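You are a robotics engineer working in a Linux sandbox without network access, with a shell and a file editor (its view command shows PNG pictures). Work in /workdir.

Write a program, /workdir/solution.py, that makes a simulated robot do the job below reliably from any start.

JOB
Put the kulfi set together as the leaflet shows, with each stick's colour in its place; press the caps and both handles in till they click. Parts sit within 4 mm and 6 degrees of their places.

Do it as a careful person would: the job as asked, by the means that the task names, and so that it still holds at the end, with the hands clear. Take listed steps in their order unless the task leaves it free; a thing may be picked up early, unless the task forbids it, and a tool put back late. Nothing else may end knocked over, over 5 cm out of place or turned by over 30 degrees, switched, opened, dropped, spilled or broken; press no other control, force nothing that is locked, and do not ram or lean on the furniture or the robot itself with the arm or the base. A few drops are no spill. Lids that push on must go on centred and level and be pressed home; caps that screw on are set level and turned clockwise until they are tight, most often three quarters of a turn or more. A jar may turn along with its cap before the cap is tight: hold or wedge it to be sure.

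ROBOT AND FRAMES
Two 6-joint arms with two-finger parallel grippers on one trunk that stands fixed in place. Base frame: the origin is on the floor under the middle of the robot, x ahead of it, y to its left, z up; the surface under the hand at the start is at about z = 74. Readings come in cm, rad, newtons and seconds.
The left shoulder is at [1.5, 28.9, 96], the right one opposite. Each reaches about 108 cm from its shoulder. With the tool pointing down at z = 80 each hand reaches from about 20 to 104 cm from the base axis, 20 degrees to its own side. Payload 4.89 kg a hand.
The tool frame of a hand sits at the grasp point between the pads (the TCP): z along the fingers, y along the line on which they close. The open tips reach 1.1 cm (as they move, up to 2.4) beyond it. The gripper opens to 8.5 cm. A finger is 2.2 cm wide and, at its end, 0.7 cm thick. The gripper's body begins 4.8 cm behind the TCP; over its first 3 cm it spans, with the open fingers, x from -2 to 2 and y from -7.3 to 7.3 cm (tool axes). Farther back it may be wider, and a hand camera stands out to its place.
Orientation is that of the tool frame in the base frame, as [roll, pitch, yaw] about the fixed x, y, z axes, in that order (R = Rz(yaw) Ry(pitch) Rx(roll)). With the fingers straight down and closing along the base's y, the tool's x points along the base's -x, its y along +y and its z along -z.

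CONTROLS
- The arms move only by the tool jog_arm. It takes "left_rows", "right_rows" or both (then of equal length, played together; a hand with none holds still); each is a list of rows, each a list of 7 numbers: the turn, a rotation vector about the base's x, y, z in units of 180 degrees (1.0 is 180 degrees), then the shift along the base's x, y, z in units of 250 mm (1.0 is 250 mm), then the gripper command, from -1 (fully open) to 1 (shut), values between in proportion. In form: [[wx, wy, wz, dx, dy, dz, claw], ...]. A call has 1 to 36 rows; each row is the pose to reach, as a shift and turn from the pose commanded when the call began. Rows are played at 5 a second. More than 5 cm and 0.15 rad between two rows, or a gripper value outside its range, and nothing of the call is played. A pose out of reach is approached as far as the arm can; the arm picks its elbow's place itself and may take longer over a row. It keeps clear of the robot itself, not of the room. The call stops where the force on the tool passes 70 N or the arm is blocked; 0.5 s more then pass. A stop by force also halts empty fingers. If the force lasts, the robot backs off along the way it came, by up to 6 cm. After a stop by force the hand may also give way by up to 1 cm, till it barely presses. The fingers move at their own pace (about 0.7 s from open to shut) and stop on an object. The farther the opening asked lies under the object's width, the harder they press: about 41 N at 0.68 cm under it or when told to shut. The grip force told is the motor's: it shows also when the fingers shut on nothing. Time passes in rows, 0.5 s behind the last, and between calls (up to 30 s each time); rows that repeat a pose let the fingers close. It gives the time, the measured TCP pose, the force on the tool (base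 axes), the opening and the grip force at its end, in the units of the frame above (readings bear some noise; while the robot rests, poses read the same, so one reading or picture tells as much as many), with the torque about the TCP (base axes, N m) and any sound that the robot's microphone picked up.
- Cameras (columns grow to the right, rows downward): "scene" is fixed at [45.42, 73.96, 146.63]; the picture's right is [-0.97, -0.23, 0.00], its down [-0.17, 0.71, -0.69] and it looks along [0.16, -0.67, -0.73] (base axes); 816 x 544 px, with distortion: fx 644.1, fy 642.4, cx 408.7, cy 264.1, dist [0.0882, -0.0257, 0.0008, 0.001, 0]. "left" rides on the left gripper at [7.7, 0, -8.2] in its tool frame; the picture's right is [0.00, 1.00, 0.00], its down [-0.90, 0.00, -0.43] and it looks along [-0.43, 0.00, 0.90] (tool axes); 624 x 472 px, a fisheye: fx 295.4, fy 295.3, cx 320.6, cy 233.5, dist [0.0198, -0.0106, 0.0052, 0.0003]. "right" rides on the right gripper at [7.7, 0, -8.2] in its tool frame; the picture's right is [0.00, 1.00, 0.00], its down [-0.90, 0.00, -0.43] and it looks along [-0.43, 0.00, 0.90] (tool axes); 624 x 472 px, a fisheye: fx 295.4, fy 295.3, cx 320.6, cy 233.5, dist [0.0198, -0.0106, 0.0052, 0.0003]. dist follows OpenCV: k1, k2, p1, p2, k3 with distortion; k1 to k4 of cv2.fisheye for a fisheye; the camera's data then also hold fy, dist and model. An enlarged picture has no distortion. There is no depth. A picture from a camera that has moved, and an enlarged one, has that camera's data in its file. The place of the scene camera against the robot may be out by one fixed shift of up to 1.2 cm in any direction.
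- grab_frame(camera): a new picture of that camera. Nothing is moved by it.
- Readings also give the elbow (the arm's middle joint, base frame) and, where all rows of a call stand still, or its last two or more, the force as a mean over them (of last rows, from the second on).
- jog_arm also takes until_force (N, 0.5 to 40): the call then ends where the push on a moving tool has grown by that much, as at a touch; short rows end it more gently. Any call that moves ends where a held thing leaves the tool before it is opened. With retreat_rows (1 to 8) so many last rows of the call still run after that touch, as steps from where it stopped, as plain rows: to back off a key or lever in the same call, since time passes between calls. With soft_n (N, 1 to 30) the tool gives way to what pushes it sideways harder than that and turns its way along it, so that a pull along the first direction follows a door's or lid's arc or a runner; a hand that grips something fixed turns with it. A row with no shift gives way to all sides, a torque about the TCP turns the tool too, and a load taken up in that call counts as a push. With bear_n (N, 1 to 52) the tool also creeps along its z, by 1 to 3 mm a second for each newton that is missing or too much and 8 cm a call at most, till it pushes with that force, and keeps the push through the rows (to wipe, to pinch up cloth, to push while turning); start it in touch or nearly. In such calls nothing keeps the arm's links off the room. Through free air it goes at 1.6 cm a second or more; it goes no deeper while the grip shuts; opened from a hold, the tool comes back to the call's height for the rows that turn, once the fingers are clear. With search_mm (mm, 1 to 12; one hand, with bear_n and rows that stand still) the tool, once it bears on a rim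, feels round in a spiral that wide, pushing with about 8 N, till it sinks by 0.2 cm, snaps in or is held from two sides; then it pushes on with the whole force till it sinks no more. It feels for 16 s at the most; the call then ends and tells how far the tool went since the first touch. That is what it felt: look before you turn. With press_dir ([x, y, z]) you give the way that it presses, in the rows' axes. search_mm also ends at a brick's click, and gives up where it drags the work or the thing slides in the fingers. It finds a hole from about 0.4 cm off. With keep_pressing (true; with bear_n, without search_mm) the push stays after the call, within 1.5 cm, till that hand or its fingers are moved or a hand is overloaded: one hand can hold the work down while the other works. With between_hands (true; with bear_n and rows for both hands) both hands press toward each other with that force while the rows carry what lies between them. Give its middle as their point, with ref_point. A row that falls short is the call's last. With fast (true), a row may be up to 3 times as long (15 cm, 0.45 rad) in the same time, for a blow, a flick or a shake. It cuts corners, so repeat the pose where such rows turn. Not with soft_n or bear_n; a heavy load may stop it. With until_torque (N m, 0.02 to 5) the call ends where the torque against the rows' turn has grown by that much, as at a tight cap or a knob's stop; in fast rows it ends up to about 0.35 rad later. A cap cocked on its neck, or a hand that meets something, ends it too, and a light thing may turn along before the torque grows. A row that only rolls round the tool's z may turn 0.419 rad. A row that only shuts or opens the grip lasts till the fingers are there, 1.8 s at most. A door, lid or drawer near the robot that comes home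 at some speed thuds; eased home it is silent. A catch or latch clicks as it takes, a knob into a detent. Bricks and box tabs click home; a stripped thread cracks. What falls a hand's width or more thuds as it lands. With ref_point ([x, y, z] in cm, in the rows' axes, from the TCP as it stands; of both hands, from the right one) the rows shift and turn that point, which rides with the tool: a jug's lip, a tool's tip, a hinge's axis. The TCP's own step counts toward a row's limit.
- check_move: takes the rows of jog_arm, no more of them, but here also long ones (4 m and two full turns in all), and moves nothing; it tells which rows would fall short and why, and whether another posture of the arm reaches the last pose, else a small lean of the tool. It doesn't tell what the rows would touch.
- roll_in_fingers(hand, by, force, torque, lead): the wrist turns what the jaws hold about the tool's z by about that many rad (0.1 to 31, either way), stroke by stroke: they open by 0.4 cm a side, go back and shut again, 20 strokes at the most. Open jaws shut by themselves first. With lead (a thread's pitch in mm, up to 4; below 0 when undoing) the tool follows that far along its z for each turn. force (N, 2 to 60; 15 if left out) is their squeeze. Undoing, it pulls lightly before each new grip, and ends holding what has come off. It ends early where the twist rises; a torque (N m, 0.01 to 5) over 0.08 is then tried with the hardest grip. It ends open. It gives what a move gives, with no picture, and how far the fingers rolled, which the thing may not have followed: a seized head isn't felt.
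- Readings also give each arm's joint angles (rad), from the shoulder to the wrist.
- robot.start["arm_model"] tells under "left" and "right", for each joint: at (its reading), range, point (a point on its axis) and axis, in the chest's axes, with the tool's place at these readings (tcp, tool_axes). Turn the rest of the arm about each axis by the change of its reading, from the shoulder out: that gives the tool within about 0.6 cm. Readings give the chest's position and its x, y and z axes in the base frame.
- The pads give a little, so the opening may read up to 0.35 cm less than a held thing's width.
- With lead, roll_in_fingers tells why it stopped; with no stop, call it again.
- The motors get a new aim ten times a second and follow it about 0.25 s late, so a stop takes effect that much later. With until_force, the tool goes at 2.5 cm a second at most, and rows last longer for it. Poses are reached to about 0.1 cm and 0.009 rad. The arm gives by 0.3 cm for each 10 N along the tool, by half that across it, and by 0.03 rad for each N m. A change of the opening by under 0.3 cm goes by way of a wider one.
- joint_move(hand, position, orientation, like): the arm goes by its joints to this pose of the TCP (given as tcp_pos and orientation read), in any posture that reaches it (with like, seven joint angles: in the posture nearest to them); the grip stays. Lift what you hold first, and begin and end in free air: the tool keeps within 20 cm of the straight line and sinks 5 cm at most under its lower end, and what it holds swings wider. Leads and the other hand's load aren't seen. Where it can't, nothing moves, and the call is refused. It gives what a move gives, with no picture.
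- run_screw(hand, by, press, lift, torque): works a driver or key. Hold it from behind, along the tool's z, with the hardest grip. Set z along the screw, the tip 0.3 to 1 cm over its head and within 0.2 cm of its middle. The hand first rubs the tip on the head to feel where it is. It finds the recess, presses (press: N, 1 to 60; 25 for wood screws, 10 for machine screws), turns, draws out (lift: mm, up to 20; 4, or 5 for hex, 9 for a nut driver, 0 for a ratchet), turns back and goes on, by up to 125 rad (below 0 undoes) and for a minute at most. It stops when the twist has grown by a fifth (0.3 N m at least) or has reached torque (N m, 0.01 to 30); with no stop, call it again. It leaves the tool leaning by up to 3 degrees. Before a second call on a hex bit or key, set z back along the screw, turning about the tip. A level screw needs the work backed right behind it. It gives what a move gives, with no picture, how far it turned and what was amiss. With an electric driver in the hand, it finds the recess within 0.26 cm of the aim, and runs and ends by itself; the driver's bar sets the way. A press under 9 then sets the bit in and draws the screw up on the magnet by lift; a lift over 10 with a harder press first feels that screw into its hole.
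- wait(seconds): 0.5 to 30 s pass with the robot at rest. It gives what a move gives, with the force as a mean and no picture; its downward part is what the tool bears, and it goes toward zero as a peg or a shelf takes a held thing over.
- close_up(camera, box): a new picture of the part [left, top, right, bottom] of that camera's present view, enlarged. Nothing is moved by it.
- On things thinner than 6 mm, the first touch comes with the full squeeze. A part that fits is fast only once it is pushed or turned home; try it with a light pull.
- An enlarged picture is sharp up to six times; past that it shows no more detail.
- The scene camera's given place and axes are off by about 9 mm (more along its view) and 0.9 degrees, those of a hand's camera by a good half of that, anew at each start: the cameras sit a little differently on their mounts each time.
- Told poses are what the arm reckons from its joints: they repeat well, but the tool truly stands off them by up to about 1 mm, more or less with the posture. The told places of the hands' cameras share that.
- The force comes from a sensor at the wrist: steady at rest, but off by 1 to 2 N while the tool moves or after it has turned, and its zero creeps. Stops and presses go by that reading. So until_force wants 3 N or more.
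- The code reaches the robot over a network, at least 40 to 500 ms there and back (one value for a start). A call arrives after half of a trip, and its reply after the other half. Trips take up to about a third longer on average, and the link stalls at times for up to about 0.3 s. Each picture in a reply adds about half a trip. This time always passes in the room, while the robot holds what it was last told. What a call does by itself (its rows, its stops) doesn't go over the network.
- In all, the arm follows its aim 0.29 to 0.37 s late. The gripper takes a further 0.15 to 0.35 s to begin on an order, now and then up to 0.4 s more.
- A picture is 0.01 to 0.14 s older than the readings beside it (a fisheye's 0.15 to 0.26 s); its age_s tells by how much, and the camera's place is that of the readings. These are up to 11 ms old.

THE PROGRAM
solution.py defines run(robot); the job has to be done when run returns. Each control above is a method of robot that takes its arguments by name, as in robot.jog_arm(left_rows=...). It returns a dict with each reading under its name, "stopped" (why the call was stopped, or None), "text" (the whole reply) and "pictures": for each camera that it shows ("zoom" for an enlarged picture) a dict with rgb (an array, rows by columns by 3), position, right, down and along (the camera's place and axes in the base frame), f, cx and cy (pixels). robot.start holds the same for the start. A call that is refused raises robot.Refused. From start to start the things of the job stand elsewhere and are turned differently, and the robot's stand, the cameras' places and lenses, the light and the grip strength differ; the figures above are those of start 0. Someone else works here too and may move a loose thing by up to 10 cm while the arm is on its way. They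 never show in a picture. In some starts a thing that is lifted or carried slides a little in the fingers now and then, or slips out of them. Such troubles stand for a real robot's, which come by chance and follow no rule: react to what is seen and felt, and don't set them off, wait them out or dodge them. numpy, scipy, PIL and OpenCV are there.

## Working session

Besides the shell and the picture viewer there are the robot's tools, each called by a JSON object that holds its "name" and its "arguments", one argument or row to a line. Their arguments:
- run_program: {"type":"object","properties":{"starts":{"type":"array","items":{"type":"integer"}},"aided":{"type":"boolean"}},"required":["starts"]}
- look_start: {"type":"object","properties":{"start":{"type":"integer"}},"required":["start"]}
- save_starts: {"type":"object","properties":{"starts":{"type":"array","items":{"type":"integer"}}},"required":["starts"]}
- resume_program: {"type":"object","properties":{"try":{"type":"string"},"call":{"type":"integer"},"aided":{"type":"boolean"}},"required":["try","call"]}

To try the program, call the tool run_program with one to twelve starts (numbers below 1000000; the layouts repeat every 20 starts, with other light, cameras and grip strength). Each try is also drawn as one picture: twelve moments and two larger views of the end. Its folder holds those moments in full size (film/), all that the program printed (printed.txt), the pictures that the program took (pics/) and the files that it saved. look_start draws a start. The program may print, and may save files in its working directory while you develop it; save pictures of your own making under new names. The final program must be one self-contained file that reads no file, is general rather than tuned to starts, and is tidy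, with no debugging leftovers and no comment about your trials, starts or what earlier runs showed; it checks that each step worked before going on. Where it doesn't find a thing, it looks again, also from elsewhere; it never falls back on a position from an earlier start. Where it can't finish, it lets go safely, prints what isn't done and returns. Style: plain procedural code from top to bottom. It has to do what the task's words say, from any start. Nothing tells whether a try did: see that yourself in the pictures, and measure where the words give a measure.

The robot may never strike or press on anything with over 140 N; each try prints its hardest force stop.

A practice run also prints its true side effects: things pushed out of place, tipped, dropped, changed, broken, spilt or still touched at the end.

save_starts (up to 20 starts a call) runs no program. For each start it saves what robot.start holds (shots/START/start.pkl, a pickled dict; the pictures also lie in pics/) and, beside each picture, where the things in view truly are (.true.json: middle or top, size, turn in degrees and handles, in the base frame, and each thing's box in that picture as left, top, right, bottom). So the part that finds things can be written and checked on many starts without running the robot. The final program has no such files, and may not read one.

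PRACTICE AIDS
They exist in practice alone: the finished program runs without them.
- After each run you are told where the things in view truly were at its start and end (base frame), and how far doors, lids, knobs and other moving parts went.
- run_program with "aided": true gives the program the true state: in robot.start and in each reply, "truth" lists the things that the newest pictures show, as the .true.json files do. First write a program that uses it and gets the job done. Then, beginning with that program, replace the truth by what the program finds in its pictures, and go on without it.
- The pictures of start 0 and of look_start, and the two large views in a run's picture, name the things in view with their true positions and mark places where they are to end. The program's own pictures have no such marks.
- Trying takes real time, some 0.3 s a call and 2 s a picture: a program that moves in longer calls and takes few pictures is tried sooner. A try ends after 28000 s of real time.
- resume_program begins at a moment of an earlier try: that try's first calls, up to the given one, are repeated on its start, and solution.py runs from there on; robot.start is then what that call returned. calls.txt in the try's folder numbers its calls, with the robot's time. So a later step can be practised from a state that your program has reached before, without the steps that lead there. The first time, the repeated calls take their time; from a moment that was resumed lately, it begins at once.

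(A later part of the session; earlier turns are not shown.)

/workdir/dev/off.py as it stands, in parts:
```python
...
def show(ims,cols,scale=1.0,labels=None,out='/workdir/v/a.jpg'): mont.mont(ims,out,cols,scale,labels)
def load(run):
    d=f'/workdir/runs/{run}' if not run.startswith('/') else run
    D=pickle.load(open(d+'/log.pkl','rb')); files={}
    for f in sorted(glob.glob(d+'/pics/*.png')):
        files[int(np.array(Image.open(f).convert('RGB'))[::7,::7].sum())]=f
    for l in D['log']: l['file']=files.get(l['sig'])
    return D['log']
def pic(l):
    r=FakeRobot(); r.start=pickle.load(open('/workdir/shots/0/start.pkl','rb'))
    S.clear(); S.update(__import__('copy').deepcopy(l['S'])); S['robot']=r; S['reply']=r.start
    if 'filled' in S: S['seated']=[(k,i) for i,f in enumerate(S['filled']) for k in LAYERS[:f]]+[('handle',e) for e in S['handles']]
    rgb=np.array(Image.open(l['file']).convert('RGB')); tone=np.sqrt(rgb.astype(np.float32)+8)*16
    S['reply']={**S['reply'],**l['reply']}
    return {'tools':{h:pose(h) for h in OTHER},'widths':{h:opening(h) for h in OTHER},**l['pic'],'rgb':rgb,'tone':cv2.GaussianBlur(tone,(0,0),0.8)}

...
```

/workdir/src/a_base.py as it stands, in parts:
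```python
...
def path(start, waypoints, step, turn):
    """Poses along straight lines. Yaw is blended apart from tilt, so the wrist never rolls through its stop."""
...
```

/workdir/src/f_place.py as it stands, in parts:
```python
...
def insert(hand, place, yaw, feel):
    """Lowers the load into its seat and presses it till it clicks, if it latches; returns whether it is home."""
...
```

{"name": "run_program", "arguments": {
  "starts": [20,21,22,23,24,25,26,27,28,29,32,33]
}}

```text
start 20: the program ran to its end; ended at 819 s after 459 calls; force stops 0; side effects: none; picture: runs/020_start20/film.png
truly, at the start (base frame, cm): kulfi stand middle [59.1, 2.9, 76.8], turned -88.0 degrees; kulfi mould middle [51.3, 42.9, 79.0], turned -87.0 degrees; kulfi stick middle [54.6, -21.1, 79.7], turned -90.0 degrees; kulfi mould middle [51.8, 33.9, 79.0], turned -87.0 degrees; kulfi stick middle [48.1, -15.4, 79.7], turned -90.0 degrees; kulfi mould middle [52.4, 24.9, 79.0], turned -87.0 degrees; kulfi stick middle [48.2, -26.5, 79.7], turned -90.0 degrees; kulfi mould middle [61.2, 43.5, 79.0], turned -87.0 degrees; kulfi stick middle [54.6, -15.4, 79.7], turned -90.0 degrees; kulfi mould middle [61.8, 34.5, 79.0], turned -87.0 degrees; kulfi stick middle [48.2, -21.0, 79.7], turned -90.0 degrees; kulfi mould middle [62.3, 25.5, 79.0], turned -87.0 degrees; kulfi stick middle [54.6, -26.6, 79.7], turned -90.0 degrees; mould cap middle [82.1, -35.1, 75.0], turned -26.0 degrees; mould cap middle [63.1, -27.0, 75.4], turned -90.0 degrees; mould cap middle [62.7, -38.6, 75.4], turned 14.0 degrees
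truly, at the end (base frame, cm): kulfi stand middle [59.1, 2.9, 76.8], turned -88.0 degrees; kulfi mould middle [55.3, 2.9, 79.4], turned -145.0 degrees; kulfi stick middle [62.6, 9.5, 83.5], turned -71.0 degrees; kulfi mould middle [55.4, -3.6, 79.4], turned -149.0 degrees; kulfi stick middle [62.8, 3.1, 83.5], turned -85.0 degrees; kulfi mould middle [62.7, 9.4, 79.4], turned -161.0 degrees; kulfi stick middle [63.1, -3.3, 83.5], turned -114.0 degrees; kulfi mould middle [55.1, 9.2, 79.4], turned -137.0 degrees; kulfi stick middle [55.1, 9.2, 83.5], turned -73.0 degrees; kulfi mould middle [63.1, -3.3, 79.4], turned -144.0 degrees; kulfi stick middle [55.3, 2.9, 83.5], turned -75.0 degrees; kulfi mould middle [62.9, 3.1, 79.4], turned -152.0 degrees; kulfi stick middle [55.4, -3.5, 83.5], turned -84.0 degrees; mould cap middle [62.9, 3.1, 84.2], turned 15.0 degrees; mould cap middle [55.1, 9.2, 84.2], turned -103.0 degrees; mould cap middle [55.3, 2.9, 84.2], turned 135.0 degrees
The kulfi set is put together.
END sim 819 real 1412 cpu 52 pics 114 20 latched 8

start 21: the program ran to its end; ended at 975 s after 482 calls; force stops 0; side effects: none; picture: runs/020_start21/film.png
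truly, at the start (base frame, cm): kulfi stand middle [79.7, 3.3, 76.8], turned 101.0 degrees; kulfi mould middle [62.4, 44.8, 79.0], turned -95.0 degrees; kulfi stick middle [64.6, -21.1, 79.7], turned -90.0 degrees; kulfi mould middle [61.7, 35.9, 79.0], turned -95.0 degrees; kulfi stick middle [58.1, -15.4, 79.7], turned -90.0 degrees; kulfi mould middle [61.0, 26.9, 79.0], turned -95.0 degrees; kulfi stick middle [58.2, -26.5, 79.7], turned -90.0 degrees; kulfi mould middle [72.4, 44.0, 79.0], turned -95.0 degrees; kulfi stick middle [64.7, -15.4, 79.7], turned -90.0 degrees; kulfi mould middle [71.7, 35.0, 79.0], turned -95.0 degrees; kulfi stick middle [58.2, -21.0, 79.7], turned -90.0 degrees; kulfi mould middle [70.9, 26.1, 79.0], turned -95.0 degrees; kulfi stick middle [64.6, -26.6, 79.7], turned -90.0 degrees; mould cap middle [60.7, 8.7, 75.0], turned -97.0 degrees; mould cap middle [71.4, -32.8, 75.4], turned -40.0 degrees; mould cap middle [92.5, -33.8, 75.0], turned -145.0 degrees
truly, at the end (base frame, cm): kulfi stand middle [79.7, 3.3, 76.8], turned 101.0 degrees; kulfi mould middle [83.4, 4.1, 79.4], turned -118.0 degrees; kulfi stick middle [83.4, 4.1, 83.5], turned -71.0 degrees; kulfi mould middle [74.7, 9.0, 79.4], turned -146.0 degrees; kulfi stick middle [82.2, 10.4, 83.5], turned -68.0 degrees; kulfi mould middle [77.2, -3.6, 79.4], turned -141.0 degrees; kulfi stick middle [74.7, 9.0, 83.5], turned -25.0 degrees; kulfi mould middle [82.2, 10.4, 79.4], turned -138.0 degrees; kulfi stick middle [84.7, -2.3, 83.5], turned -87.0 degrees; kulfi mould middle [84.7, -2.3, 79.4], turned -131.0 degrees; kulfi stick middle [77.1, -3.6, 83.5], turned -84.0 degrees; kulfi mould middle [76.0, 2.7, 79.4], turned -135.0 degrees; kulfi stick middle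 [75.9, 2.7, 83.5], turned -94.0 degrees; mould cap middle [84.7, -2.3, 84.2], turned -84.0 degrees; mould cap middle [74.7, 9.0, 84.2], turned 138.0 degrees; mould cap middle [82.2, 10.4, 84.2], turned -108.0 degrees
The kulfi set is put together.
END sim 975 real 1512 cpu 60 pics 124 20 latched 8

start 22: the program ran to its end; ended at 806 s after 465 calls; force stops 0; side effects: none; picture: runs/020_start22/film.png
truly, at the start (base frame, cm): kulfi stand middle [65.1, 6.4, 76.8], turned 175.0 degrees; kulfi mould middle [51.3, 46.0, 79.0], turned -96.0 degrees; kulfi stick middle [54.6, -21.1, 79.7], turned -90.0 degrees; kulfi mould middle [50.4, 37.1, 79.0], turned -96.0 degrees; kulfi stick middle [48.1, -15.4, 79.7], turned -90.0 degrees; kulfi mould middle [49.5, 28.1, 79.0], turned -96.0 degrees; kulfi stick middle [48.2, -26.5, 79.7], turned -90.0 degrees; kulfi mould middle [61.3, 45.1, 79.0], turned -96.0 degrees; kulfi stick middle [54.6, -15.4, 79.7], turned -90.0 degrees; kulfi mould middle [60.4, 36.1, 79.0], turned -96.0 degrees; kulfi stick middle [48.2, -21.0, 79.7], turned -90.0 degrees; kulfi mould middle [59.5, 27.1, 79.0], turned -96.0 degrees; kulfi stick middle [54.6, -26.6, 79.7], turned -90.0 degrees; mould cap middle [72.5, -7.0, 75.0], turned -70.0 degrees; mould cap middle [43.3, -5.4, 75.0], turned 38.0 degrees; mould cap middle [61.1, -33.9, 75.4], turned 71.0 degrees
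truly, at the end (base frame, cm): kulfi stand middle [65.1, 6.4, 76.8], turned 175.0 degrees; kulfi mould middle [64.9, 2.6, 79.4], turned -131.0 degrees; kulfi stick middle [65.4, 10.2, 83.5], turned -72.0 degrees; kulfi mould middle [71.9, 9.6, 79.4], turned -143.0 degrees; kulfi stick middle [59.1, 10.8, 83.5], turned -77.0 degrees; kulfi mould middle [58.4, 3.2, 79.4], turned -152.0 degrees; kulfi stick middle [58.4, 3.2, 83.5], turned -107.0 degrees; kulfi mould middle [59.1, 10.7, 79.4], turned -125.0 degrees; kulfi stick middle [71.9, 9.6, 83.5], turned -81.0 degrees; kulfi mould middle [71.3, 2.1, 79.4], turned -146.0 degrees; kulfi stick middle [71.3, 2.1, 83.5], turned -83.0 degrees; kulfi mould middle [65.4, 10.2, 79.4], turned -149.0 degrees; kulfi stick middle [64.9, 2.6, 83.5], turned -86.0 degrees; mould cap middle [59.1, 10.7, 84.2], turned -76.0 degrees; mould cap middle [71.9, 9.6, 84.2], turned 32.0 degrees; mould cap middle [58.4, 3.2, 84.2], turned -32.0 degrees
The kulfi set is put together.
END sim 806 real 1344 cpu 52 pics 118 20 latched 8

start 23: the program ran to its end; ended at 845 s after 479 calls; force stops 0; side effects: none; picture: runs/020_start23/film.png
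truly, at the start (base frame, cm): kulfi stand middle [60.3, 2.6, 76.8], turned 180.0 degrees; kulfi mould middle [46.8, 36.1, 79.0], turned -90.0 degrees; kulfi stick middle [49.6, -26.1, 79.7], turned -90.0 degrees; kulfi mould middle [46.8, 27.1, 79.0], turned -90.0 degrees; kulfi stick middle [43.1, -20.4, 79.7], turned -90.0 degrees; kulfi mould middle [46.7, 18.1, 79.0], turned -90.0 degrees; kulfi stick middle [43.2, -31.5, 79.7], turned -90.0 degrees; kulfi mould middle [56.8, 36.0, 79.0], turned -90.0 degrees; kulfi stick middle [49.6, -20.4, 79.7], turned -90.0 degrees; kulfi mould middle [56.8, 27.0, 79.0], turned -90.0 degrees; kulfi stick middle [43.2, -26.0, 79.7], turned -90.0 degrees; kulfi mould middle [56.7, 18.0, 79.0], turned -90.0 degrees; kulfi stick middle [49.6, -31.6, 79.7], turned -90.0 degrees; mould cap middle [55.1, -28.7, 75.4], turned -8.0 degrees; mould cap middle [55.3, -40.3, 75.4], turned 109.0 degrees; mould cap middle [82.8, -27.6, 75.0], turned -132.0 degrees
truly, at the end (base frame, cm): kulfi stand middle [60.3, 2.6, 76.8], turned 180.0 degrees; kulfi mould middle [53.9, 6.5, 79.4], turned -143.0 degrees; kulfi stick middle [60.4, 6.4, 83.5], turned -45.0 degrees; kulfi mould middle [66.7, -1.2, 79.4], turned -161.0 degrees; kulfi stick middle [53.9, 6.4, 83.5], turned -75.0 degrees; kulfi mould middle [60.4, 6.4, 79.4], turned -169.0 degrees; kulfi stick middle [54.0, -1.1, 83.5], turned -20.0 degrees; kulfi mould middle [53.9, -1.1, 79.4], turned -155.0 degrees; kulfi stick middle [66.8, 6.5, 83.5], turned -79.0 degrees; kulfi mould middle [60.3, -1.1, 79.4], turned -158.0 degrees; kulfi stick middle [66.7, -1.2, 83.5], turned -79.0 degrees; kulfi mould middle [66.8, 6.4, 79.4], turned -166.0 degrees; kulfi stick middle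 [60.3, -1.1, 83.5], turned -88.0 degrees; mould cap middle [53.9, 6.5, 84.2], turned -112.0 degrees; mould cap middle [53.9, -1.1, 84.2], turned 5.0 degrees; mould cap middle [66.8, 6.4, 84.2], turned -104.0 degrees
The kulfi set is put together.
END sim 845 real 1446 cpu 53 pics 123 20 latched 8

start 24: the program ran to its end; ended at 800 s after 479 calls; force stops 0; side effects: none; picture: runs/020_start24/film.png
truly, at the start (base frame, cm): kulfi stand middle [49.1, -1.0, 76.8], turned -150.0 degrees; kulfi mould middle [47.0, 37.9, 79.0], turned -86.0 degrees; kulfi stick middle [49.6, -25.9, 79.7], turned -90.0 degrees; kulfi mould middle [47.7, 28.9, 79.0], turned -86.0 degrees; kulfi stick middle [43.1, -20.6, 79.7], turned -90.0 degrees; kulfi mould middle [48.3, 20.0, 79.0], turned -86.0 degrees; kulfi stick middle [43.0, -31.5, 79.7], turned -90.0 degrees; kulfi mould middle [57.0, 38.6, 79.0], turned -86.0 degrees; kulfi stick middle [49.6, -20.6, 79.7], turned -90.0 degrees; kulfi mould middle [57.6, 29.7, 79.0], turned -86.0 degrees; kulfi stick middle [43.0, -26.0, 79.7], turned -90.0 degrees; kulfi mould middle [58.3, 20.7, 79.0], turned -86.0 degrees; kulfi stick middle [49.6, -31.4, 79.7], turned -90.0 degrees; mould cap middle [67.3, -22.6, 75.4], turned -49.0 degrees; mould cap middle [68.5, -5.7, 75.0], turned -134.0 degrees; mould cap middle [51.9, -54.5, 75.0], turned 124.0 degrees
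truly, at the end (base frame, cm): kulfi stand middle [49.1, -1.0, 76.8], turned -150.0 degrees; kulfi mould middle [56.6, -1.0, 79.4], turned -152.0 degrees; kulfi stick middle [56.6, -1.0, 83.5], turned -71.0 degrees; kulfi mould middle [52.8, 5.5, 79.4], turned -155.0 degrees; kulfi stick middle [51.1, -4.2, 83.5], turned -81.0 degrees; kulfi mould middle [41.7, -0.9, 79.4], turned -162.0 degrees; kulfi stick middle [45.6, -7.5, 83.5], turned -102.0 degrees; kulfi mould middle [51.1, -4.2, 79.4], turned -149.0 degrees; kulfi stick middle [52.8, 5.6, 83.5], turned -70.0 degrees; kulfi mould middle [47.3, 2.3, 79.4], turned -149.0 degrees; kulfi stick middle [47.3, 2.3, 83.5], turned -66.0 degrees; kulfi mould middle [45.6, -7.5, 79.4], turned -164.0 degrees; kulfi stick middle [41.8, -0.9, 83.5], turned -70.0 degrees; mould cap middle [45.6, -7.5, 84.2], turned -55.0 degrees; mould cap middle [52.8, 5.5, 84.2], turned -119.0 degrees; mould cap middle [41.7, -0.9, 84.2], turned -164.0 degrees
The kulfi set is put together.
END sim 800 real 1360 cpu 53 pics 121 20 latched 8

start 25: the program ran to its end; ended at 866 s after 478 calls; force stops 0; side effects: none; picture: runs/020_start25/film.png
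truly, at the start (base frame, cm): kulfi stand middle [67.5, 2.0, 76.8], turned -2.0 degrees; kulfi mould middle [50.3, 42.4, 79.0], turned -85.0 degrees; kulfi stick middle [54.6, -21.1, 79.7], turned -90.0 degrees; kulfi mould middle [51.2, 33.4, 79.0], turned -85.0 degrees; kulfi stick middle [48.1, -15.4, 79.7], turned -90.0 degrees; kulfi mould middle [52.0, 24.5, 79.0], turned -85.0 degrees; kulfi stick middle [48.2, -26.5, 79.7], turned -90.0 degrees; kulfi mould middle [60.3, 43.3, 79.0], turned -85.0 degrees; kulfi stick middle [54.6, -15.4, 79.7], turned -90.0 degrees; kulfi mould middle [61.1, 34.4, 79.0], turned -85.0 degrees; kulfi stick middle [48.2, -21.0, 79.7], turned -90.0 degrees; kulfi mould middle [62.0, 25.4, 79.0], turned -85.0 degrees; kulfi stick middle [54.6, -26.6, 79.7], turned -90.0 degrees; mould cap middle [83.8, -24.7, 75.0], turned -96.0 degrees; mould cap middle [53.4, -49.6, 75.0], turned 157.0 degrees; mould cap middle [69.4, -19.0, 75.4], turned -144.0 degrees
truly, at the end (base frame, cm): kulfi stand middle [67.5, 2.1, 76.8], turned -2.0 degrees; kulfi mould middle [61.1, 6.1, 79.4], turned -146.0 degrees; kulfi stick middle [67.5, -1.7, 83.5], turned -81.0 degrees; kulfi mould middle [67.5, -1.7, 79.4], turned -162.0 degrees; kulfi stick middle [73.8, -1.9, 83.5], turned -92.0 degrees; kulfi mould middle [74.1, 5.7, 79.4], turned -171.0 degrees; kulfi stick middle [61.1, -1.5, 83.5], turned -111.0 degrees; kulfi mould middle [61.1, -1.6, 79.4], turned -148.0 degrees; kulfi stick middle [74.0, 5.7, 83.5], turned -84.0 degrees; kulfi mould middle [73.8, -1.9, 79.4], turned -163.0 degrees; kulfi stick middle [61.2, 6.1, 83.5], turned -76.0 degrees; kulfi mould middle [67.6, 5.9, 79.4], turned -159.0 degrees; kulfi stick middle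 [67.5, 5.9, 83.5], turned -85.0 degrees; mould cap middle [67.6, 5.9, 84.2], turned -69.0 degrees; mould cap middle [61.1, -1.6, 84.2], turned -128.0 degrees; mould cap middle [74.1, 5.7, 84.2], turned -136.0 degrees
The kulfi set is put together.
END sim 866 real 1389 cpu 55 pics 121 20 latched 8

start 26: the program ran to its end; ended at 1066 s after 485 calls; force stops 0; side effects: none; picture: runs/020_start26/film.png
truly, at the start (base frame, cm): kulfi stand middle [71.6, 7.6, 76.8], turned 175.0 degrees; kulfi mould middle [56.0, 44.2, 79.0], turned -95.0 degrees; kulfi stick middle [59.6, -21.1, 79.7], turned -90.0 degrees; kulfi mould middle [55.2, 35.2, 79.0], turned -95.0 degrees; kulfi stick middle [53.1, -15.4, 79.7], turned -90.0 degrees; kulfi mould middle [54.4, 26.3, 79.0], turned -95.0 degrees; kulfi stick middle [53.2, -26.5, 79.7], turned -90.0 degrees; kulfi mould middle [66.0, 43.3, 79.0], turned -95.0 degrees; kulfi stick middle [59.6, -15.4, 79.7], turned -90.0 degrees; kulfi mould middle [65.2, 34.3, 79.0], turned -95.0 degrees; kulfi stick middle [53.2, -21.0, 79.7], turned -90.0 degrees; kulfi mould middle [64.4, 25.3, 79.0], turned -95.0 degrees; kulfi stick middle [59.6, -26.6, 79.7], turned -90.0 degrees; mould cap middle [86.9, -40.8, 75.0], turned -35.0 degrees; mould cap middle [67.7, -24.0, 75.4], turned -170.0 degrees; mould cap middle [70.0, -32.7, 75.4], turned 143.0 degrees
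truly, at the end (base frame, cm): kulfi stand middle [71.6, 7.6, 76.8], turned 175.0 degrees; kulfi mould middle [71.3, 3.8, 79.4], turned -134.0 degrees; kulfi stick middle [72.0, 11.3, 83.5], turned -72.0 degrees; kulfi mould middle [77.7, 3.3, 79.4], turned -150.0 degrees; kulfi stick middle [65.6, 12.0, 83.5], turned -77.0 degrees; kulfi mould middle [64.9, 4.5, 79.4], turned -156.0 degrees; kulfi stick middle [64.9, 4.4, 83.5], turned -114.0 degrees; kulfi mould middle [78.4, 10.9, 79.4], turned -136.0 degrees; kulfi stick middle [78.4, 10.9, 83.5], turned -80.0 degrees; kulfi mould middle [72.0, 11.4, 79.4], turned -144.0 degrees; kulfi stick middle [77.6, 3.3, 83.5], turned -82.0 degrees; kulfi mould middle [65.6, 12.0, 79.4], turned -159.0 degrees; kulfi stick middle [71.3, 3.8, 83.5], turned -86.0 degrees; mould cap middle [78.4, 10.9, 84.2], turned -1.0 degrees; mould cap middle [71.3, 3.8, 84.2], turned -92.0 degrees; mould cap middle [65.6, 12.0, 84.2], turned -152.0 degrees
The kulfi set is put together.
END sim 1066 real 1681 cpu 55 pics 121 20 latched 8

start 27: the program ran to its end; ended at 980 s after 460 calls; force stops 0; side effects: none; picture: runs/020_start27/film.png
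truly, at the start (base frame, cm): kulfi stand middle [65.1, -7.5, 76.8], turned -90.0 degrees; kulfi mould middle [56.9, 34.1, 79.0], turned -96.0 degrees; kulfi stick middle [59.6, -31.1, 79.7], turned -90.0 degrees; kulfi mould middle [55.9, 25.2, 79.0], turned -96.0 degrees; kulfi stick middle [53.1, -25.4, 79.7], turned -90.0 degrees; kulfi mould middle [54.9, 16.2, 79.0], turned -96.0 degrees; kulfi stick middle [53.2, -36.5, 79.7], turned -90.0 degrees; kulfi mould middle [66.8, 33.0, 79.0], turned -96.0 degrees; kulfi stick middle [59.7, -25.4, 79.7], turned -90.0 degrees; kulfi mould middle [65.8, 24.1, 79.0], turned -96.0 degrees; kulfi stick middle [53.2, -31.0, 79.7], turned -90.0 degrees; kulfi mould middle [64.8, 15.1, 79.0], turned -96.0 degrees; kulfi stick middle [59.6, -36.6, 79.7], turned -90.0 degrees; mould cap middle [52.5, -3.0, 75.0], turned 98.0 degrees; mould cap middle [66.4, -25.4, 75.4], turned -17.0 degrees; mould cap middle [71.9, -56.8, 75.0], turned -126.0 degrees
truly, at the end (base frame, cm): kulfi stand middle [65.1, -7.5, 76.8], turned -90.0 degrees; kulfi mould middle [68.8, -13.9, 79.4], turned -136.0 degrees; kulfi stick middle [61.3, -7.4, 83.5], turned -70.0 degrees; kulfi mould middle [61.3, -7.5, 79.4], turned -146.0 degrees; kulfi stick middle [68.9, -7.6, 83.5], turned -80.0 degrees; kulfi mould middle [61.2, -1.1, 79.4], turned -160.0 degrees; kulfi stick middle [61.2, -1.1, 83.5], turned -23.0 degrees; kulfi mould middle [68.9, -1.1, 79.4], turned -149.0 degrees; kulfi stick middle [68.8, -13.9, 83.5], turned -83.0 degrees; kulfi mould middle [68.9, -7.6, 79.4], turned -148.0 degrees; kulfi stick middle [68.8, -1.1, 83.5], turned -70.0 degrees; kulfi mould middle [61.3, -13.9, 79.4], turned -153.0 degrees; kulfi stick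 middle [61.3, -13.9, 83.5], turned -99.0 degrees; mould cap middle [68.8, -13.9, 84.2], turned 104.0 degrees; mould cap middle [61.3, -13.9, 84.2], turned -87.0 degrees; mould cap middle [61.3, -7.5, 84.2], turned -22.0 degrees
The kulfi set is put together.
END sim 980 real 1489 cpu 55 pics 115 20 latched 8

start 28: the program ran to its end; ended at 937 s after 473 calls; force stops 0; side effects: none; picture: runs/020_start28/film.png
truly, at the start (base frame, cm): kulfi stand middle [64.6, 2.3, 76.8], turned -14.0 degrees; kulfi mould middle [53.5, 40.1, 79.0], turned -77.0 degrees; kulfi stick middle [59.6, -21.1, 79.7], turned -90.0 degrees; kulfi mould middle [55.5, 31.3, 79.0], turned -77.0 degrees; kulfi stick middle [53.1, -15.4, 79.7], turned -90.0 degrees; kulfi mould middle [57.4, 22.6, 79.0], turned -77.0 degrees; kulfi stick middle [53.2, -26.5, 79.7], turned -90.0 degrees; kulfi mould middle [63.3, 42.3, 79.0], turned -77.0 degrees; kulfi stick middle [59.6, -15.4, 79.7], turned -90.0 degrees; kulfi mould middle [65.2, 33.5, 79.0], turned -77.0 degrees; kulfi stick middle [53.2, -21.0, 79.7], turned -90.0 degrees; kulfi mould middle [67.2, 24.7, 79.0], turned -77.0 degrees; kulfi stick middle [59.6, -26.6, 79.7], turned -90.0 degrees; mould cap middle [74.6, -20.5, 75.4], turned -47.0 degrees; mould cap middle [68.1, -50.1, 75.0], turned -155.0 degrees; mould cap middle [65.6, -27.3, 75.4], turned 75.0 degrees
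truly, at the end (base frame, cm): kulfi stand middle [64.6, 2.3, 76.8], turned -14.0 degrees; kulfi mould middle [71.8, 4.4, 79.4], turned -159.0 degrees; kulfi stick middle [63.7, -1.4, 83.5], turned -76.0 degrees; kulfi mould middle [59.4, 7.6, 79.4], turned -170.0 degrees; kulfi stick middle [65.5, 6.0, 83.5], turned -80.0 degrees; kulfi mould middle [57.5, 0.2, 79.4], turned 178.0 degrees; kulfi stick middle [57.5, 0.2, 83.5], turned -18.0 degrees; kulfi mould middle [65.6, 6.0, 79.4], turned -162.0 degrees; kulfi stick middle [71.8, 4.4, 83.5], turned -81.0 degrees; kulfi mould middle [63.7, -1.3, 79.4], turned -172.0 degrees; kulfi stick middle [59.4, 7.7, 83.5], turned -71.0 degrees; kulfi mould middle [69.9, -2.9, 79.4], turned -177.0 degrees; kulfi stick middle [69.9, -2.9, 83.5], turned -89.0 degrees; mould cap middle [65.6, 6.0, 84.2], turned -33.0 degrees; mould cap middle [57.5, 0.2, 84.2], turned -40.0 degrees; mould cap middle [59.4, 7.6, 84.2], turned -37.0 degrees
The kulfi set is put together.
END sim 937 real 1429 cpu 55 pics 119 20 latched 8

start 29: the program ran to its end; ended at 925 s after 489 calls; force stops 0; side effects: none; picture: runs/020_start29/film.png
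truly, at the start (base frame, cm): kulfi stand middle [74.5, 6.7, 76.8], turned -179.0 degrees; kulfi mould middle [60.3, 45.4, 79.0], turned -89.0 degrees; kulfi stick middle [64.6, -21.1, 79.7], turned -90.0 degrees; kulfi mould middle [60.4, 36.4, 79.0], turned -89.0 degrees; kulfi stick middle [58.1, -15.4, 79.7], turned -90.0 degrees; kulfi mould middle [60.6, 27.4, 79.0], turned -89.0 degrees; kulfi stick middle [58.2, -26.5, 79.7], turned -90.0 degrees; kulfi mould middle [70.3, 45.6, 79.0], turned -89.0 degrees; kulfi stick middle [64.6, -15.4, 79.7], turned -90.0 degrees; kulfi mould middle [70.4, 36.6, 79.0], turned -89.0 degrees; kulfi stick middle [58.2, -21.0, 79.7], turned -90.0 degrees; kulfi mould middle [70.6, 27.6, 79.0], turned -89.0 degrees; kulfi stick middle [64.6, -26.6, 79.7], turned -90.0 degrees; mould cap middle [55.2, -2.8, 75.0], turned 10.0 degrees; mould cap middle [94.1, -31.2, 75.0], turned -138.0 degrees; mould cap middle [78.2, -49.8, 75.0], turned -89.0 degrees
truly, at the end (base frame, cm): kulfi stand middle [74.6, 6.6, 76.8], turned -179.0 degrees; kulfi mould middle [81.0, 10.5, 79.4], turned -142.0 degrees; kulfi stick middle [74.5, 10.5, 83.5], turned -71.0 degrees; kulfi mould middle [68.1, 10.4, 79.4], turned -148.0 degrees; kulfi stick middle [74.6, 2.9, 83.5], turned -84.0 degrees; kulfi mould middle [74.6, 2.9, 79.4], turned -162.0 degrees; kulfi stick middle [68.2, 2.7, 83.5], turned -26.0 degrees; kulfi mould middle [74.5, 10.5, 79.4], turned -141.0 degrees; kulfi stick middle [81.1, 10.5, 83.5], turned -87.0 degrees; kulfi mould middle [68.2, 2.8, 79.4], turned -151.0 degrees; kulfi stick middle [81.1, 2.8, 83.5], turned -81.0 degrees; kulfi mould middle [81.1, 2.9, 79.4], turned -163.0 degrees; kulfi stick middle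 [68.2, 10.4, 83.5], turned -86.0 degrees; mould cap middle [68.2, 2.8, 84.2], turned 7.0 degrees; mould cap middle [81.0, 10.5, 84.2], turned -110.0 degrees; mould cap middle [68.1, 10.4, 84.2], turned 2.0 degrees
The kulfi set is put together.
END sim 925 real 1448 cpu 59 pics 131 20 latched 8

start 32: the program ran to its end; ended at 789 s after 462 calls; force stops 0; side effects: none; picture: runs/020_start32/film.png
truly, at the start (base frame, cm): kulfi stand middle [65.6, 3.0, 76.8], turned -91.0 degrees; kulfi mould middle [55.5, 45.9, 79.0], turned -95.0 degrees; kulfi stick middle [59.6, -21.1, 79.7], turned -90.0 degrees; kulfi mould middle [54.7, 36.9, 79.0], turned -95.0 degrees; kulfi stick middle [53.1, -15.4, 79.7], turned -90.0 degrees; kulfi mould middle [53.8, 28.0, 79.0], turned -95.0 degrees; kulfi stick middle [53.2, -26.5, 79.7], turned -90.0 degrees; kulfi mould middle [65.4, 45.0, 79.0], turned -95.0 degrees; kulfi stick middle [59.6, -15.4, 79.7], turned -90.0 degrees; kulfi mould middle [64.6, 36.0, 79.0], turned -95.0 degrees; kulfi stick middle [53.2, -21.0, 79.7], turned -90.0 degrees; kulfi mould middle [63.8, 27.1, 79.0], turned -95.0 degrees; kulfi stick middle [59.6, -26.6, 79.7], turned -90.0 degrees; mould cap middle [81.2, 2.0, 75.0], turned 144.0 degrees; mould cap middle [63.8, -48.9, 75.0], turned -134.0 degrees; mould cap middle [74.9, -27.5, 75.4], turned -150.0 degrees
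truly, at the end (base frame, cm): kulfi stand middle [65.6, 3.1, 76.8], turned -91.0 degrees; kulfi mould middle [61.9, 9.6, 79.4], turned -124.0 degrees; kulfi stick middle [69.6, 9.4, 83.5], turned -72.0 degrees; kulfi mould middle [69.5, 3.0, 79.4], turned -138.0 degrees; kulfi stick middle [69.4, 3.1, 83.5], turned -84.0 degrees; kulfi mould middle [69.6, 9.3, 79.4], turned -155.0 degrees; kulfi stick middle [69.2, -3.3, 83.5], turned -121.0 degrees; kulfi mould middle [61.9, 3.1, 79.4], turned -125.0 degrees; kulfi stick middle [61.9, 9.7, 83.5], turned -74.0 degrees; kulfi mould middle [61.7, -3.2, 79.4], turned -131.0 degrees; kulfi stick middle [61.9, 3.2, 83.5], turned -75.0 degrees; kulfi mould middle [69.2, -3.4, 79.4], turned -144.0 degrees; kulfi stick middle [61.7, -3.1, 83.5], turned -86.0 degrees; mould cap middle [61.9, 9.6, 84.2], turned 156.0 degrees; mould cap middle [61.7, -3.2, 84.2], turned -11.0 degrees; mould cap middle [69.5, 3.0, 84.2], turned -128.0 degrees
The kulfi set is put together.
END sim 789 real 1306 cpu 52 pics 117 20 latched 8

start 33: the program ran to its end; ended at 794 s after 460 calls; force stops 0; side effects: none; picture: runs/020_start33/film.png
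truly, at the start (base frame, cm): kulfi stand middle [54.5, -2.9, 76.8], turned 28.0 degrees; kulfi mould middle [48.1, 37.4, 79.0], turned -78.0 degrees; kulfi stick middle [54.6, -26.1, 79.7], turned -90.0 degrees; kulfi mould middle [50.0, 28.6, 79.0], turned -78.0 degrees; kulfi stick middle [48.1, -20.4, 79.7], turned -90.0 degrees; kulfi mould middle [51.9, 19.8, 79.0], turned -78.0 degrees; kulfi stick middle [48.2, -31.5, 79.7], turned -90.0 degrees; kulfi mould middle [57.9, 39.5, 79.0], turned -78.0 degrees; kulfi stick middle [54.7, -20.4, 79.7], turned -90.0 degrees; kulfi mould middle [59.8, 30.7, 79.0], turned -78.0 degrees; kulfi stick middle [48.2, -26.0, 79.7], turned -90.0 degrees; kulfi mould middle [61.7, 21.9, 79.0], turned -78.0 degrees; kulfi stick middle [54.6, -31.6, 79.7], turned -90.0 degrees; mould cap middle [49.0, -54.4, 75.0], turned -5.0 degrees; mould cap middle [69.1, -24.0, 75.4], turned -141.0 degrees; mould cap middle [68.3, -52.4, 75.0], turned -92.0 degrees
truly, at the end (base frame, cm): kulfi stand middle [54.6, -3.0, 76.8], turned 27.0 degrees; kulfi mould middle [56.4, -6.3, 79.4], turned -161.0 degrees; kulfi stick middle [47.3, -2.4, 83.5], turned -64.0 degrees; kulfi mould middle [62.0, -3.5, 79.4], turned -175.0 degrees; kulfi stick middle [62.0, -3.5, 83.5], turned -84.0 degrees; kulfi mould middle [47.2, -2.4, 79.4], turned -176.0 degrees; kulfi stick middle [50.7, -9.3, 83.5], turned -23.0 degrees; kulfi mould middle [58.7, 3.3, 79.4], turned -156.0 degrees; kulfi stick middle [58.7, 3.3, 83.5], turned -74.0 degrees; kulfi mould middle [50.7, -9.2, 79.4], turned -164.0 degrees; kulfi stick middle [56.4, -6.4, 83.5], turned -77.0 degrees; kulfi mould middle [52.9, 0.5, 79.4], turned -171.0 degrees; kulfi stick middle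 [53.0, 0.5, 83.5], turned -83.0 degrees; mould cap middle [56.4, -6.3, 84.2], turned 83.0 degrees; mould cap middle [62.0, -3.5, 84.2], turned -131.0 degrees; mould cap middle [47.2, -2.4, 84.2], turned 14.0 degrees
The kulfi set is put together.
END sim 794 real 1357 cpu 55 pics 114 20 latched 8
```

```bash
cd /workdir; cp -r src src_bak4; python dev/stat.py 020 | cut -c1-170; python - <<'E'
import sys; sys.path.insert(0,'dev')
from off import *
ims=[]
for s in (20,21,22,23,24,25,26,27,28,29,32,33):
    L=load('020_start%d'%s); l=[l for l in L if 'out_of_place' in l['who'] and 'is_seated' not in l['who']][0]
    ims.append(cv2.resize(pic(l)['rgb'],(390,390),interpolation=cv2.INTER_AREA))
show(ims,4,1.0)
E
```

```text
== /020_start20
[86 #51] REACH left -1.0 [[50.5, 15.4, 102.6]] ['g', 'get_part', 'g']
[137 #77] REACH left -1.0 [[50.5, 15.5, 102.5]] ['g', 'get_part', 'g']
[188 #103] REACH left -1.0 [[50.6, 15.5, 102.6]] ['g', 'get_part', 'g']
[239 #129] REACH left -1.0 [[50.5, 15.5, 102.6]] ['g', 'get_part', 'g']
[289 #155] REACH left -1.0 [[50.5, 15.5, 102.6]] ['g', 'get_part', 'g']
[340 #181] REACH left -1.0 [[50.6, 15.5, 102.6]] ['g', 'get_part', 'g']
== /020_start21
[419 #201] REACH left -1.0 [[52.3, 15.6, 102.5]] ['g', 'get_part', 'g']
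[458 #219] REACH right -1.1 [[83.7, 11.8, 91.6]] ['line_up', 'g', 'put_in']
[530 #255] REACH right -0.8 [[85.9, -0.0, 91.4]] ['line_up', 'g', 'put_in']
== /020_start22
[86 #51] REACH left -1.0 [[51.4, 15.5, 102.6]] ['g', 'get_part', 'g']
[136 #77] REACH left -1.0 [[51.4, 15.4, 102.6]] ['g', 'get_part', 'g']
[233 #129] REACH left -1.0 [[51.3, 15.5, 102.6]] ['g', 'get_part', 'g']
[282 #155] REACH left -1.0 [[51.3, 15.5, 102.6]] ['g', 'get_part', 'g']
[798 #458] shows_seated (<pic 113> stick 3) -> False
[800 #461] shows_seated (<pic 113> stick 0) -> False
== /020_start23
[86 #51] REACH left -1.0 [[50.8, 15.5, 102.6]] ['g', 'get_part', 'g']
[136 #77] REACH left -1.0 [[50.8, 15.4, 102.6]] ['g', 'get_part', 'g']
[187 #103] REACH left -1.0 [[50.8, 15.5, 102.6]] ['g', 'get_part', 'g']
[236 #129] REACH left -1.0 [[50.7, 15.5, 102.6]] ['g', 'get_part', 'g']
[287 #155] REACH left -1.0 [[50.8, 15.5, 102.6]] ['g', 'get_part', 'g']
[337 #181] REACH left -1.0 [[50.7, 15.4, 102.6]] ['g', 'get_part', 'g']
[433 #235] take failed  (right cap cap ([66.65, -10.26, 73.95] z[0.0, 0.0, 1.0])) -> False None

[777 #437] slide right handle [ 0.02 -0.09  0.05] turn 0.13 share 0.9
[837 #472] shows_seated (<pic 118> stick 3) -> False
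[840 #475] shows_seated (<pic 118> stick 0) -> False
== /020_start24
[80 #51] REACH left -1.0 [[49.8, 15.5, 102.7]] ['g', 'get_part', 'g']
[128 #77] REACH left -1.0 [[49.8, 15.5, 102.6]] ['g', 'get_part', 'g']
[176 #103] REACH left -1.0 [[49.8, 15.5, 102.7]] ['g', 'get_part', 'g']
[224 #129] REACH left -1.0 [[49.8, 15.5, 102.7]] ['g', 'get_part', 'g']
[273 #155] REACH left -1.0 [[49.8, 15.4, 102.6]] ['g', 'get_part', 'g']
[322 #181] REACH left -1.0 [[49.8, 15.5, 102.6]] ['g', 'get_part', 'g']
[502 #287] take failed  (right cap cap ([67.61, -22.4, 74.43] z[0.0, 0.0, 1.0])) -> False None

[783 #468] JOG right [39.68, -6.39, 87.38] F [-0.2, 0.3, 0.7] o 2.32 ['heard: pop']
[794 #475] shows_seated (<pic 118> handle 0) -> False
== /020_start25
[140 #77] REACH left -1.0 [[51.7, 15.5, 102.5]] ['g', 'get_part', 'g']
[191 #103] REACH left -1.0 [[51.7, 15.5, 102.5]] ['g', 'get_part', 'g']
[285 #150] slide left mould [ 0.14 -0.13  2.51] turn 0.03 share 0.99
[296 #155] REACH left -1.0 [[51.6, 15.5, 102.6]] ['g', 'get_part', 'g']
[476 #252] take failed  (right cap cap ([48.9, 7.33, 73.9] z[0.0, 0.0, 1.0])) -> False None

[809 #444] JOG right [56.51, 2.28, 87.24] F [0.4, 0.1, 0.3] o 2.22 ['heard: pop']
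[857 #471] shows_seated (<pic 116> stick 2) -> False
[860 #474] shows_seated (<pic 116> stick 5) -> False
== /020_start26
[169 #77] REACH left -1.0 [[52.2, 15.6, 102.7]] ['g', 'get_part', 'g']
[291 #129] REACH left -1.0 [[52.3, 15.5, 102.7]] ['g', 'get_part', 'g']
[311 #137] insert (right [65.75, 12.1, 74.87] 0.74 False) -> False
[1015 #459] JOG right [60.87, 8.71, 87.63] F [-1.1, 0.7, 0.5] o 1.36 ['heard: pop']
[1020 #461] JOG right [60.89, 8.67, 87.49] F [-0.7, 0.7, 0.5] o 2.24 ['heard: pop']
[1027 #464] JOG right [60.87, 8.67, 87.5] F [-0.5, 0.5, 0.1] o 2.24 ['heard: pop']
[1033 #467] JOG right [60.86, 8.68, 87.5] F [-0.4, 0.5, 0.0] o 2.24 ['heard: pop']
[1040 #470] JOG right [60.86, 8.69, 87.51] F [-0.3, 0.2, -0.2] o 2.24 ['heard: pop']
[1053 #477] shows_seated (<pic 115> stick 3) -> False
[1057 #480] shows_seated (<pic 115> stick 0) -> False
[1060 #483] shows_seated (<pic 115> handle 0) -> False
== /020_start27
[20 #9] REACH right -8.6 [[57.4, -51.8, 105.1]] ['stand_views', 'calibrate', 'look_round']
[165 #77] REACH left -1.0 [[51.3, 15.5, 102.6]] ['g', 'get_part', 'g']
[224 #103] REACH left -1.0 [[51.3, 15.5, 102.7]] ['g', 'get_part', 'g']
[345 #155] REACH left -1.0 [[51.2, 15.6, 102.7]] ['g', 'get_part', 'g']
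[407 #181] REACH left -1.0 [[51.3, 15.5, 102.6]] ['g', 'get_part', 'g']
[908 #425] slide right handle [-0.01  0.07  0.86] turn 0.07 share 0.8
== /020_start28
[95 #51] REACH left -1.0 [[51.3, 15.6, 102.7]] ['g', 'get_part', 'g']
[206 #103] REACH left -1.0 [[51.3, 15.6, 102.6]] ['g', 'get_part', 'g']
[261 #129] REACH left -1.0 [[51.3, 15.5, 102.6]] ['g', 'get_part', 'g']
[317 #155] REACH left -1.0 [[51.2, 15.5, 102.6]] ['g', 'get_part', 'g']
[372 #181] REACH left -1.0 [[51.3, 15.5, 102.6]] ['g', 'get_part', 'g']
[555 #270] reach_in (right boss ([76.58, -37.97, 78.09] z[0.0, 0.0, -1.0])) -> False
[930 #469] shows_seated (<pic 116> stick 5) -> False
== /020_start29
[216 #113] REACH left -1.0 [[52.3, 15.4, 102.6]] ['g', 'get_part', 'g']
[437 #223] GONE cap [55.05 -3.16 73.92]
[915 #482] shows_seated (<pic 126> stick 3) -> False
[918 #485] shows_seated (<pic 126> stick 0) -> False
== /020_start32
[83 #51] REACH left -1.0 [[51.4, 15.5, 102.7]] ['g', 'get_part', 'g']
[177 #103] REACH left -1.0 [[51.5, 15.5, 102.7]] ['g', 'get_part', 'g']
[227 #129] REACH left -1.0 [[51.5, 15.5, 102.7]] ['g', 'get_part', 'g']
[275 #155] REACH left -1.0 [[51.4, 15.5, 102.7]] ['g', 'get_part', 'g']
[323 #181] REACH left -1.0 [[51.5, 15.5, 102.7]] ['g', 'get_part', 'g']
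[485 #275] slide right cap [-0.43 -0.05  0.26] turn 0.06 share 0.89
[783 #458] shows_seated (<pic 114> stick 0) -> False
== /020_start33
[80 #51] REACH left -1.0 [[50.0, 15.5, 102.7]] ['g', 'get_part', 'g']
[129 #77] REACH left -1.0 [[50.0, 15.4, 102.7]] ['g', 'get_part', 'g']
[179 #103] REACH left -1.0 [[50.0, 15.5, 102.7]] ['g', 'get_part', 'g']
[227 #129] REACH left -1.0 [[50.1, 15.5, 102.7]] ['g', 'get_part', 'g']
[275 #155] REACH left -1.0 [[50.1, 15.5, 102.7]] ['g', 'get_part', 'g']
[326 #181] REACH left -1.0 [[50.1, 15.5, 102.6]] ['g', 'get_part', 'g']
```

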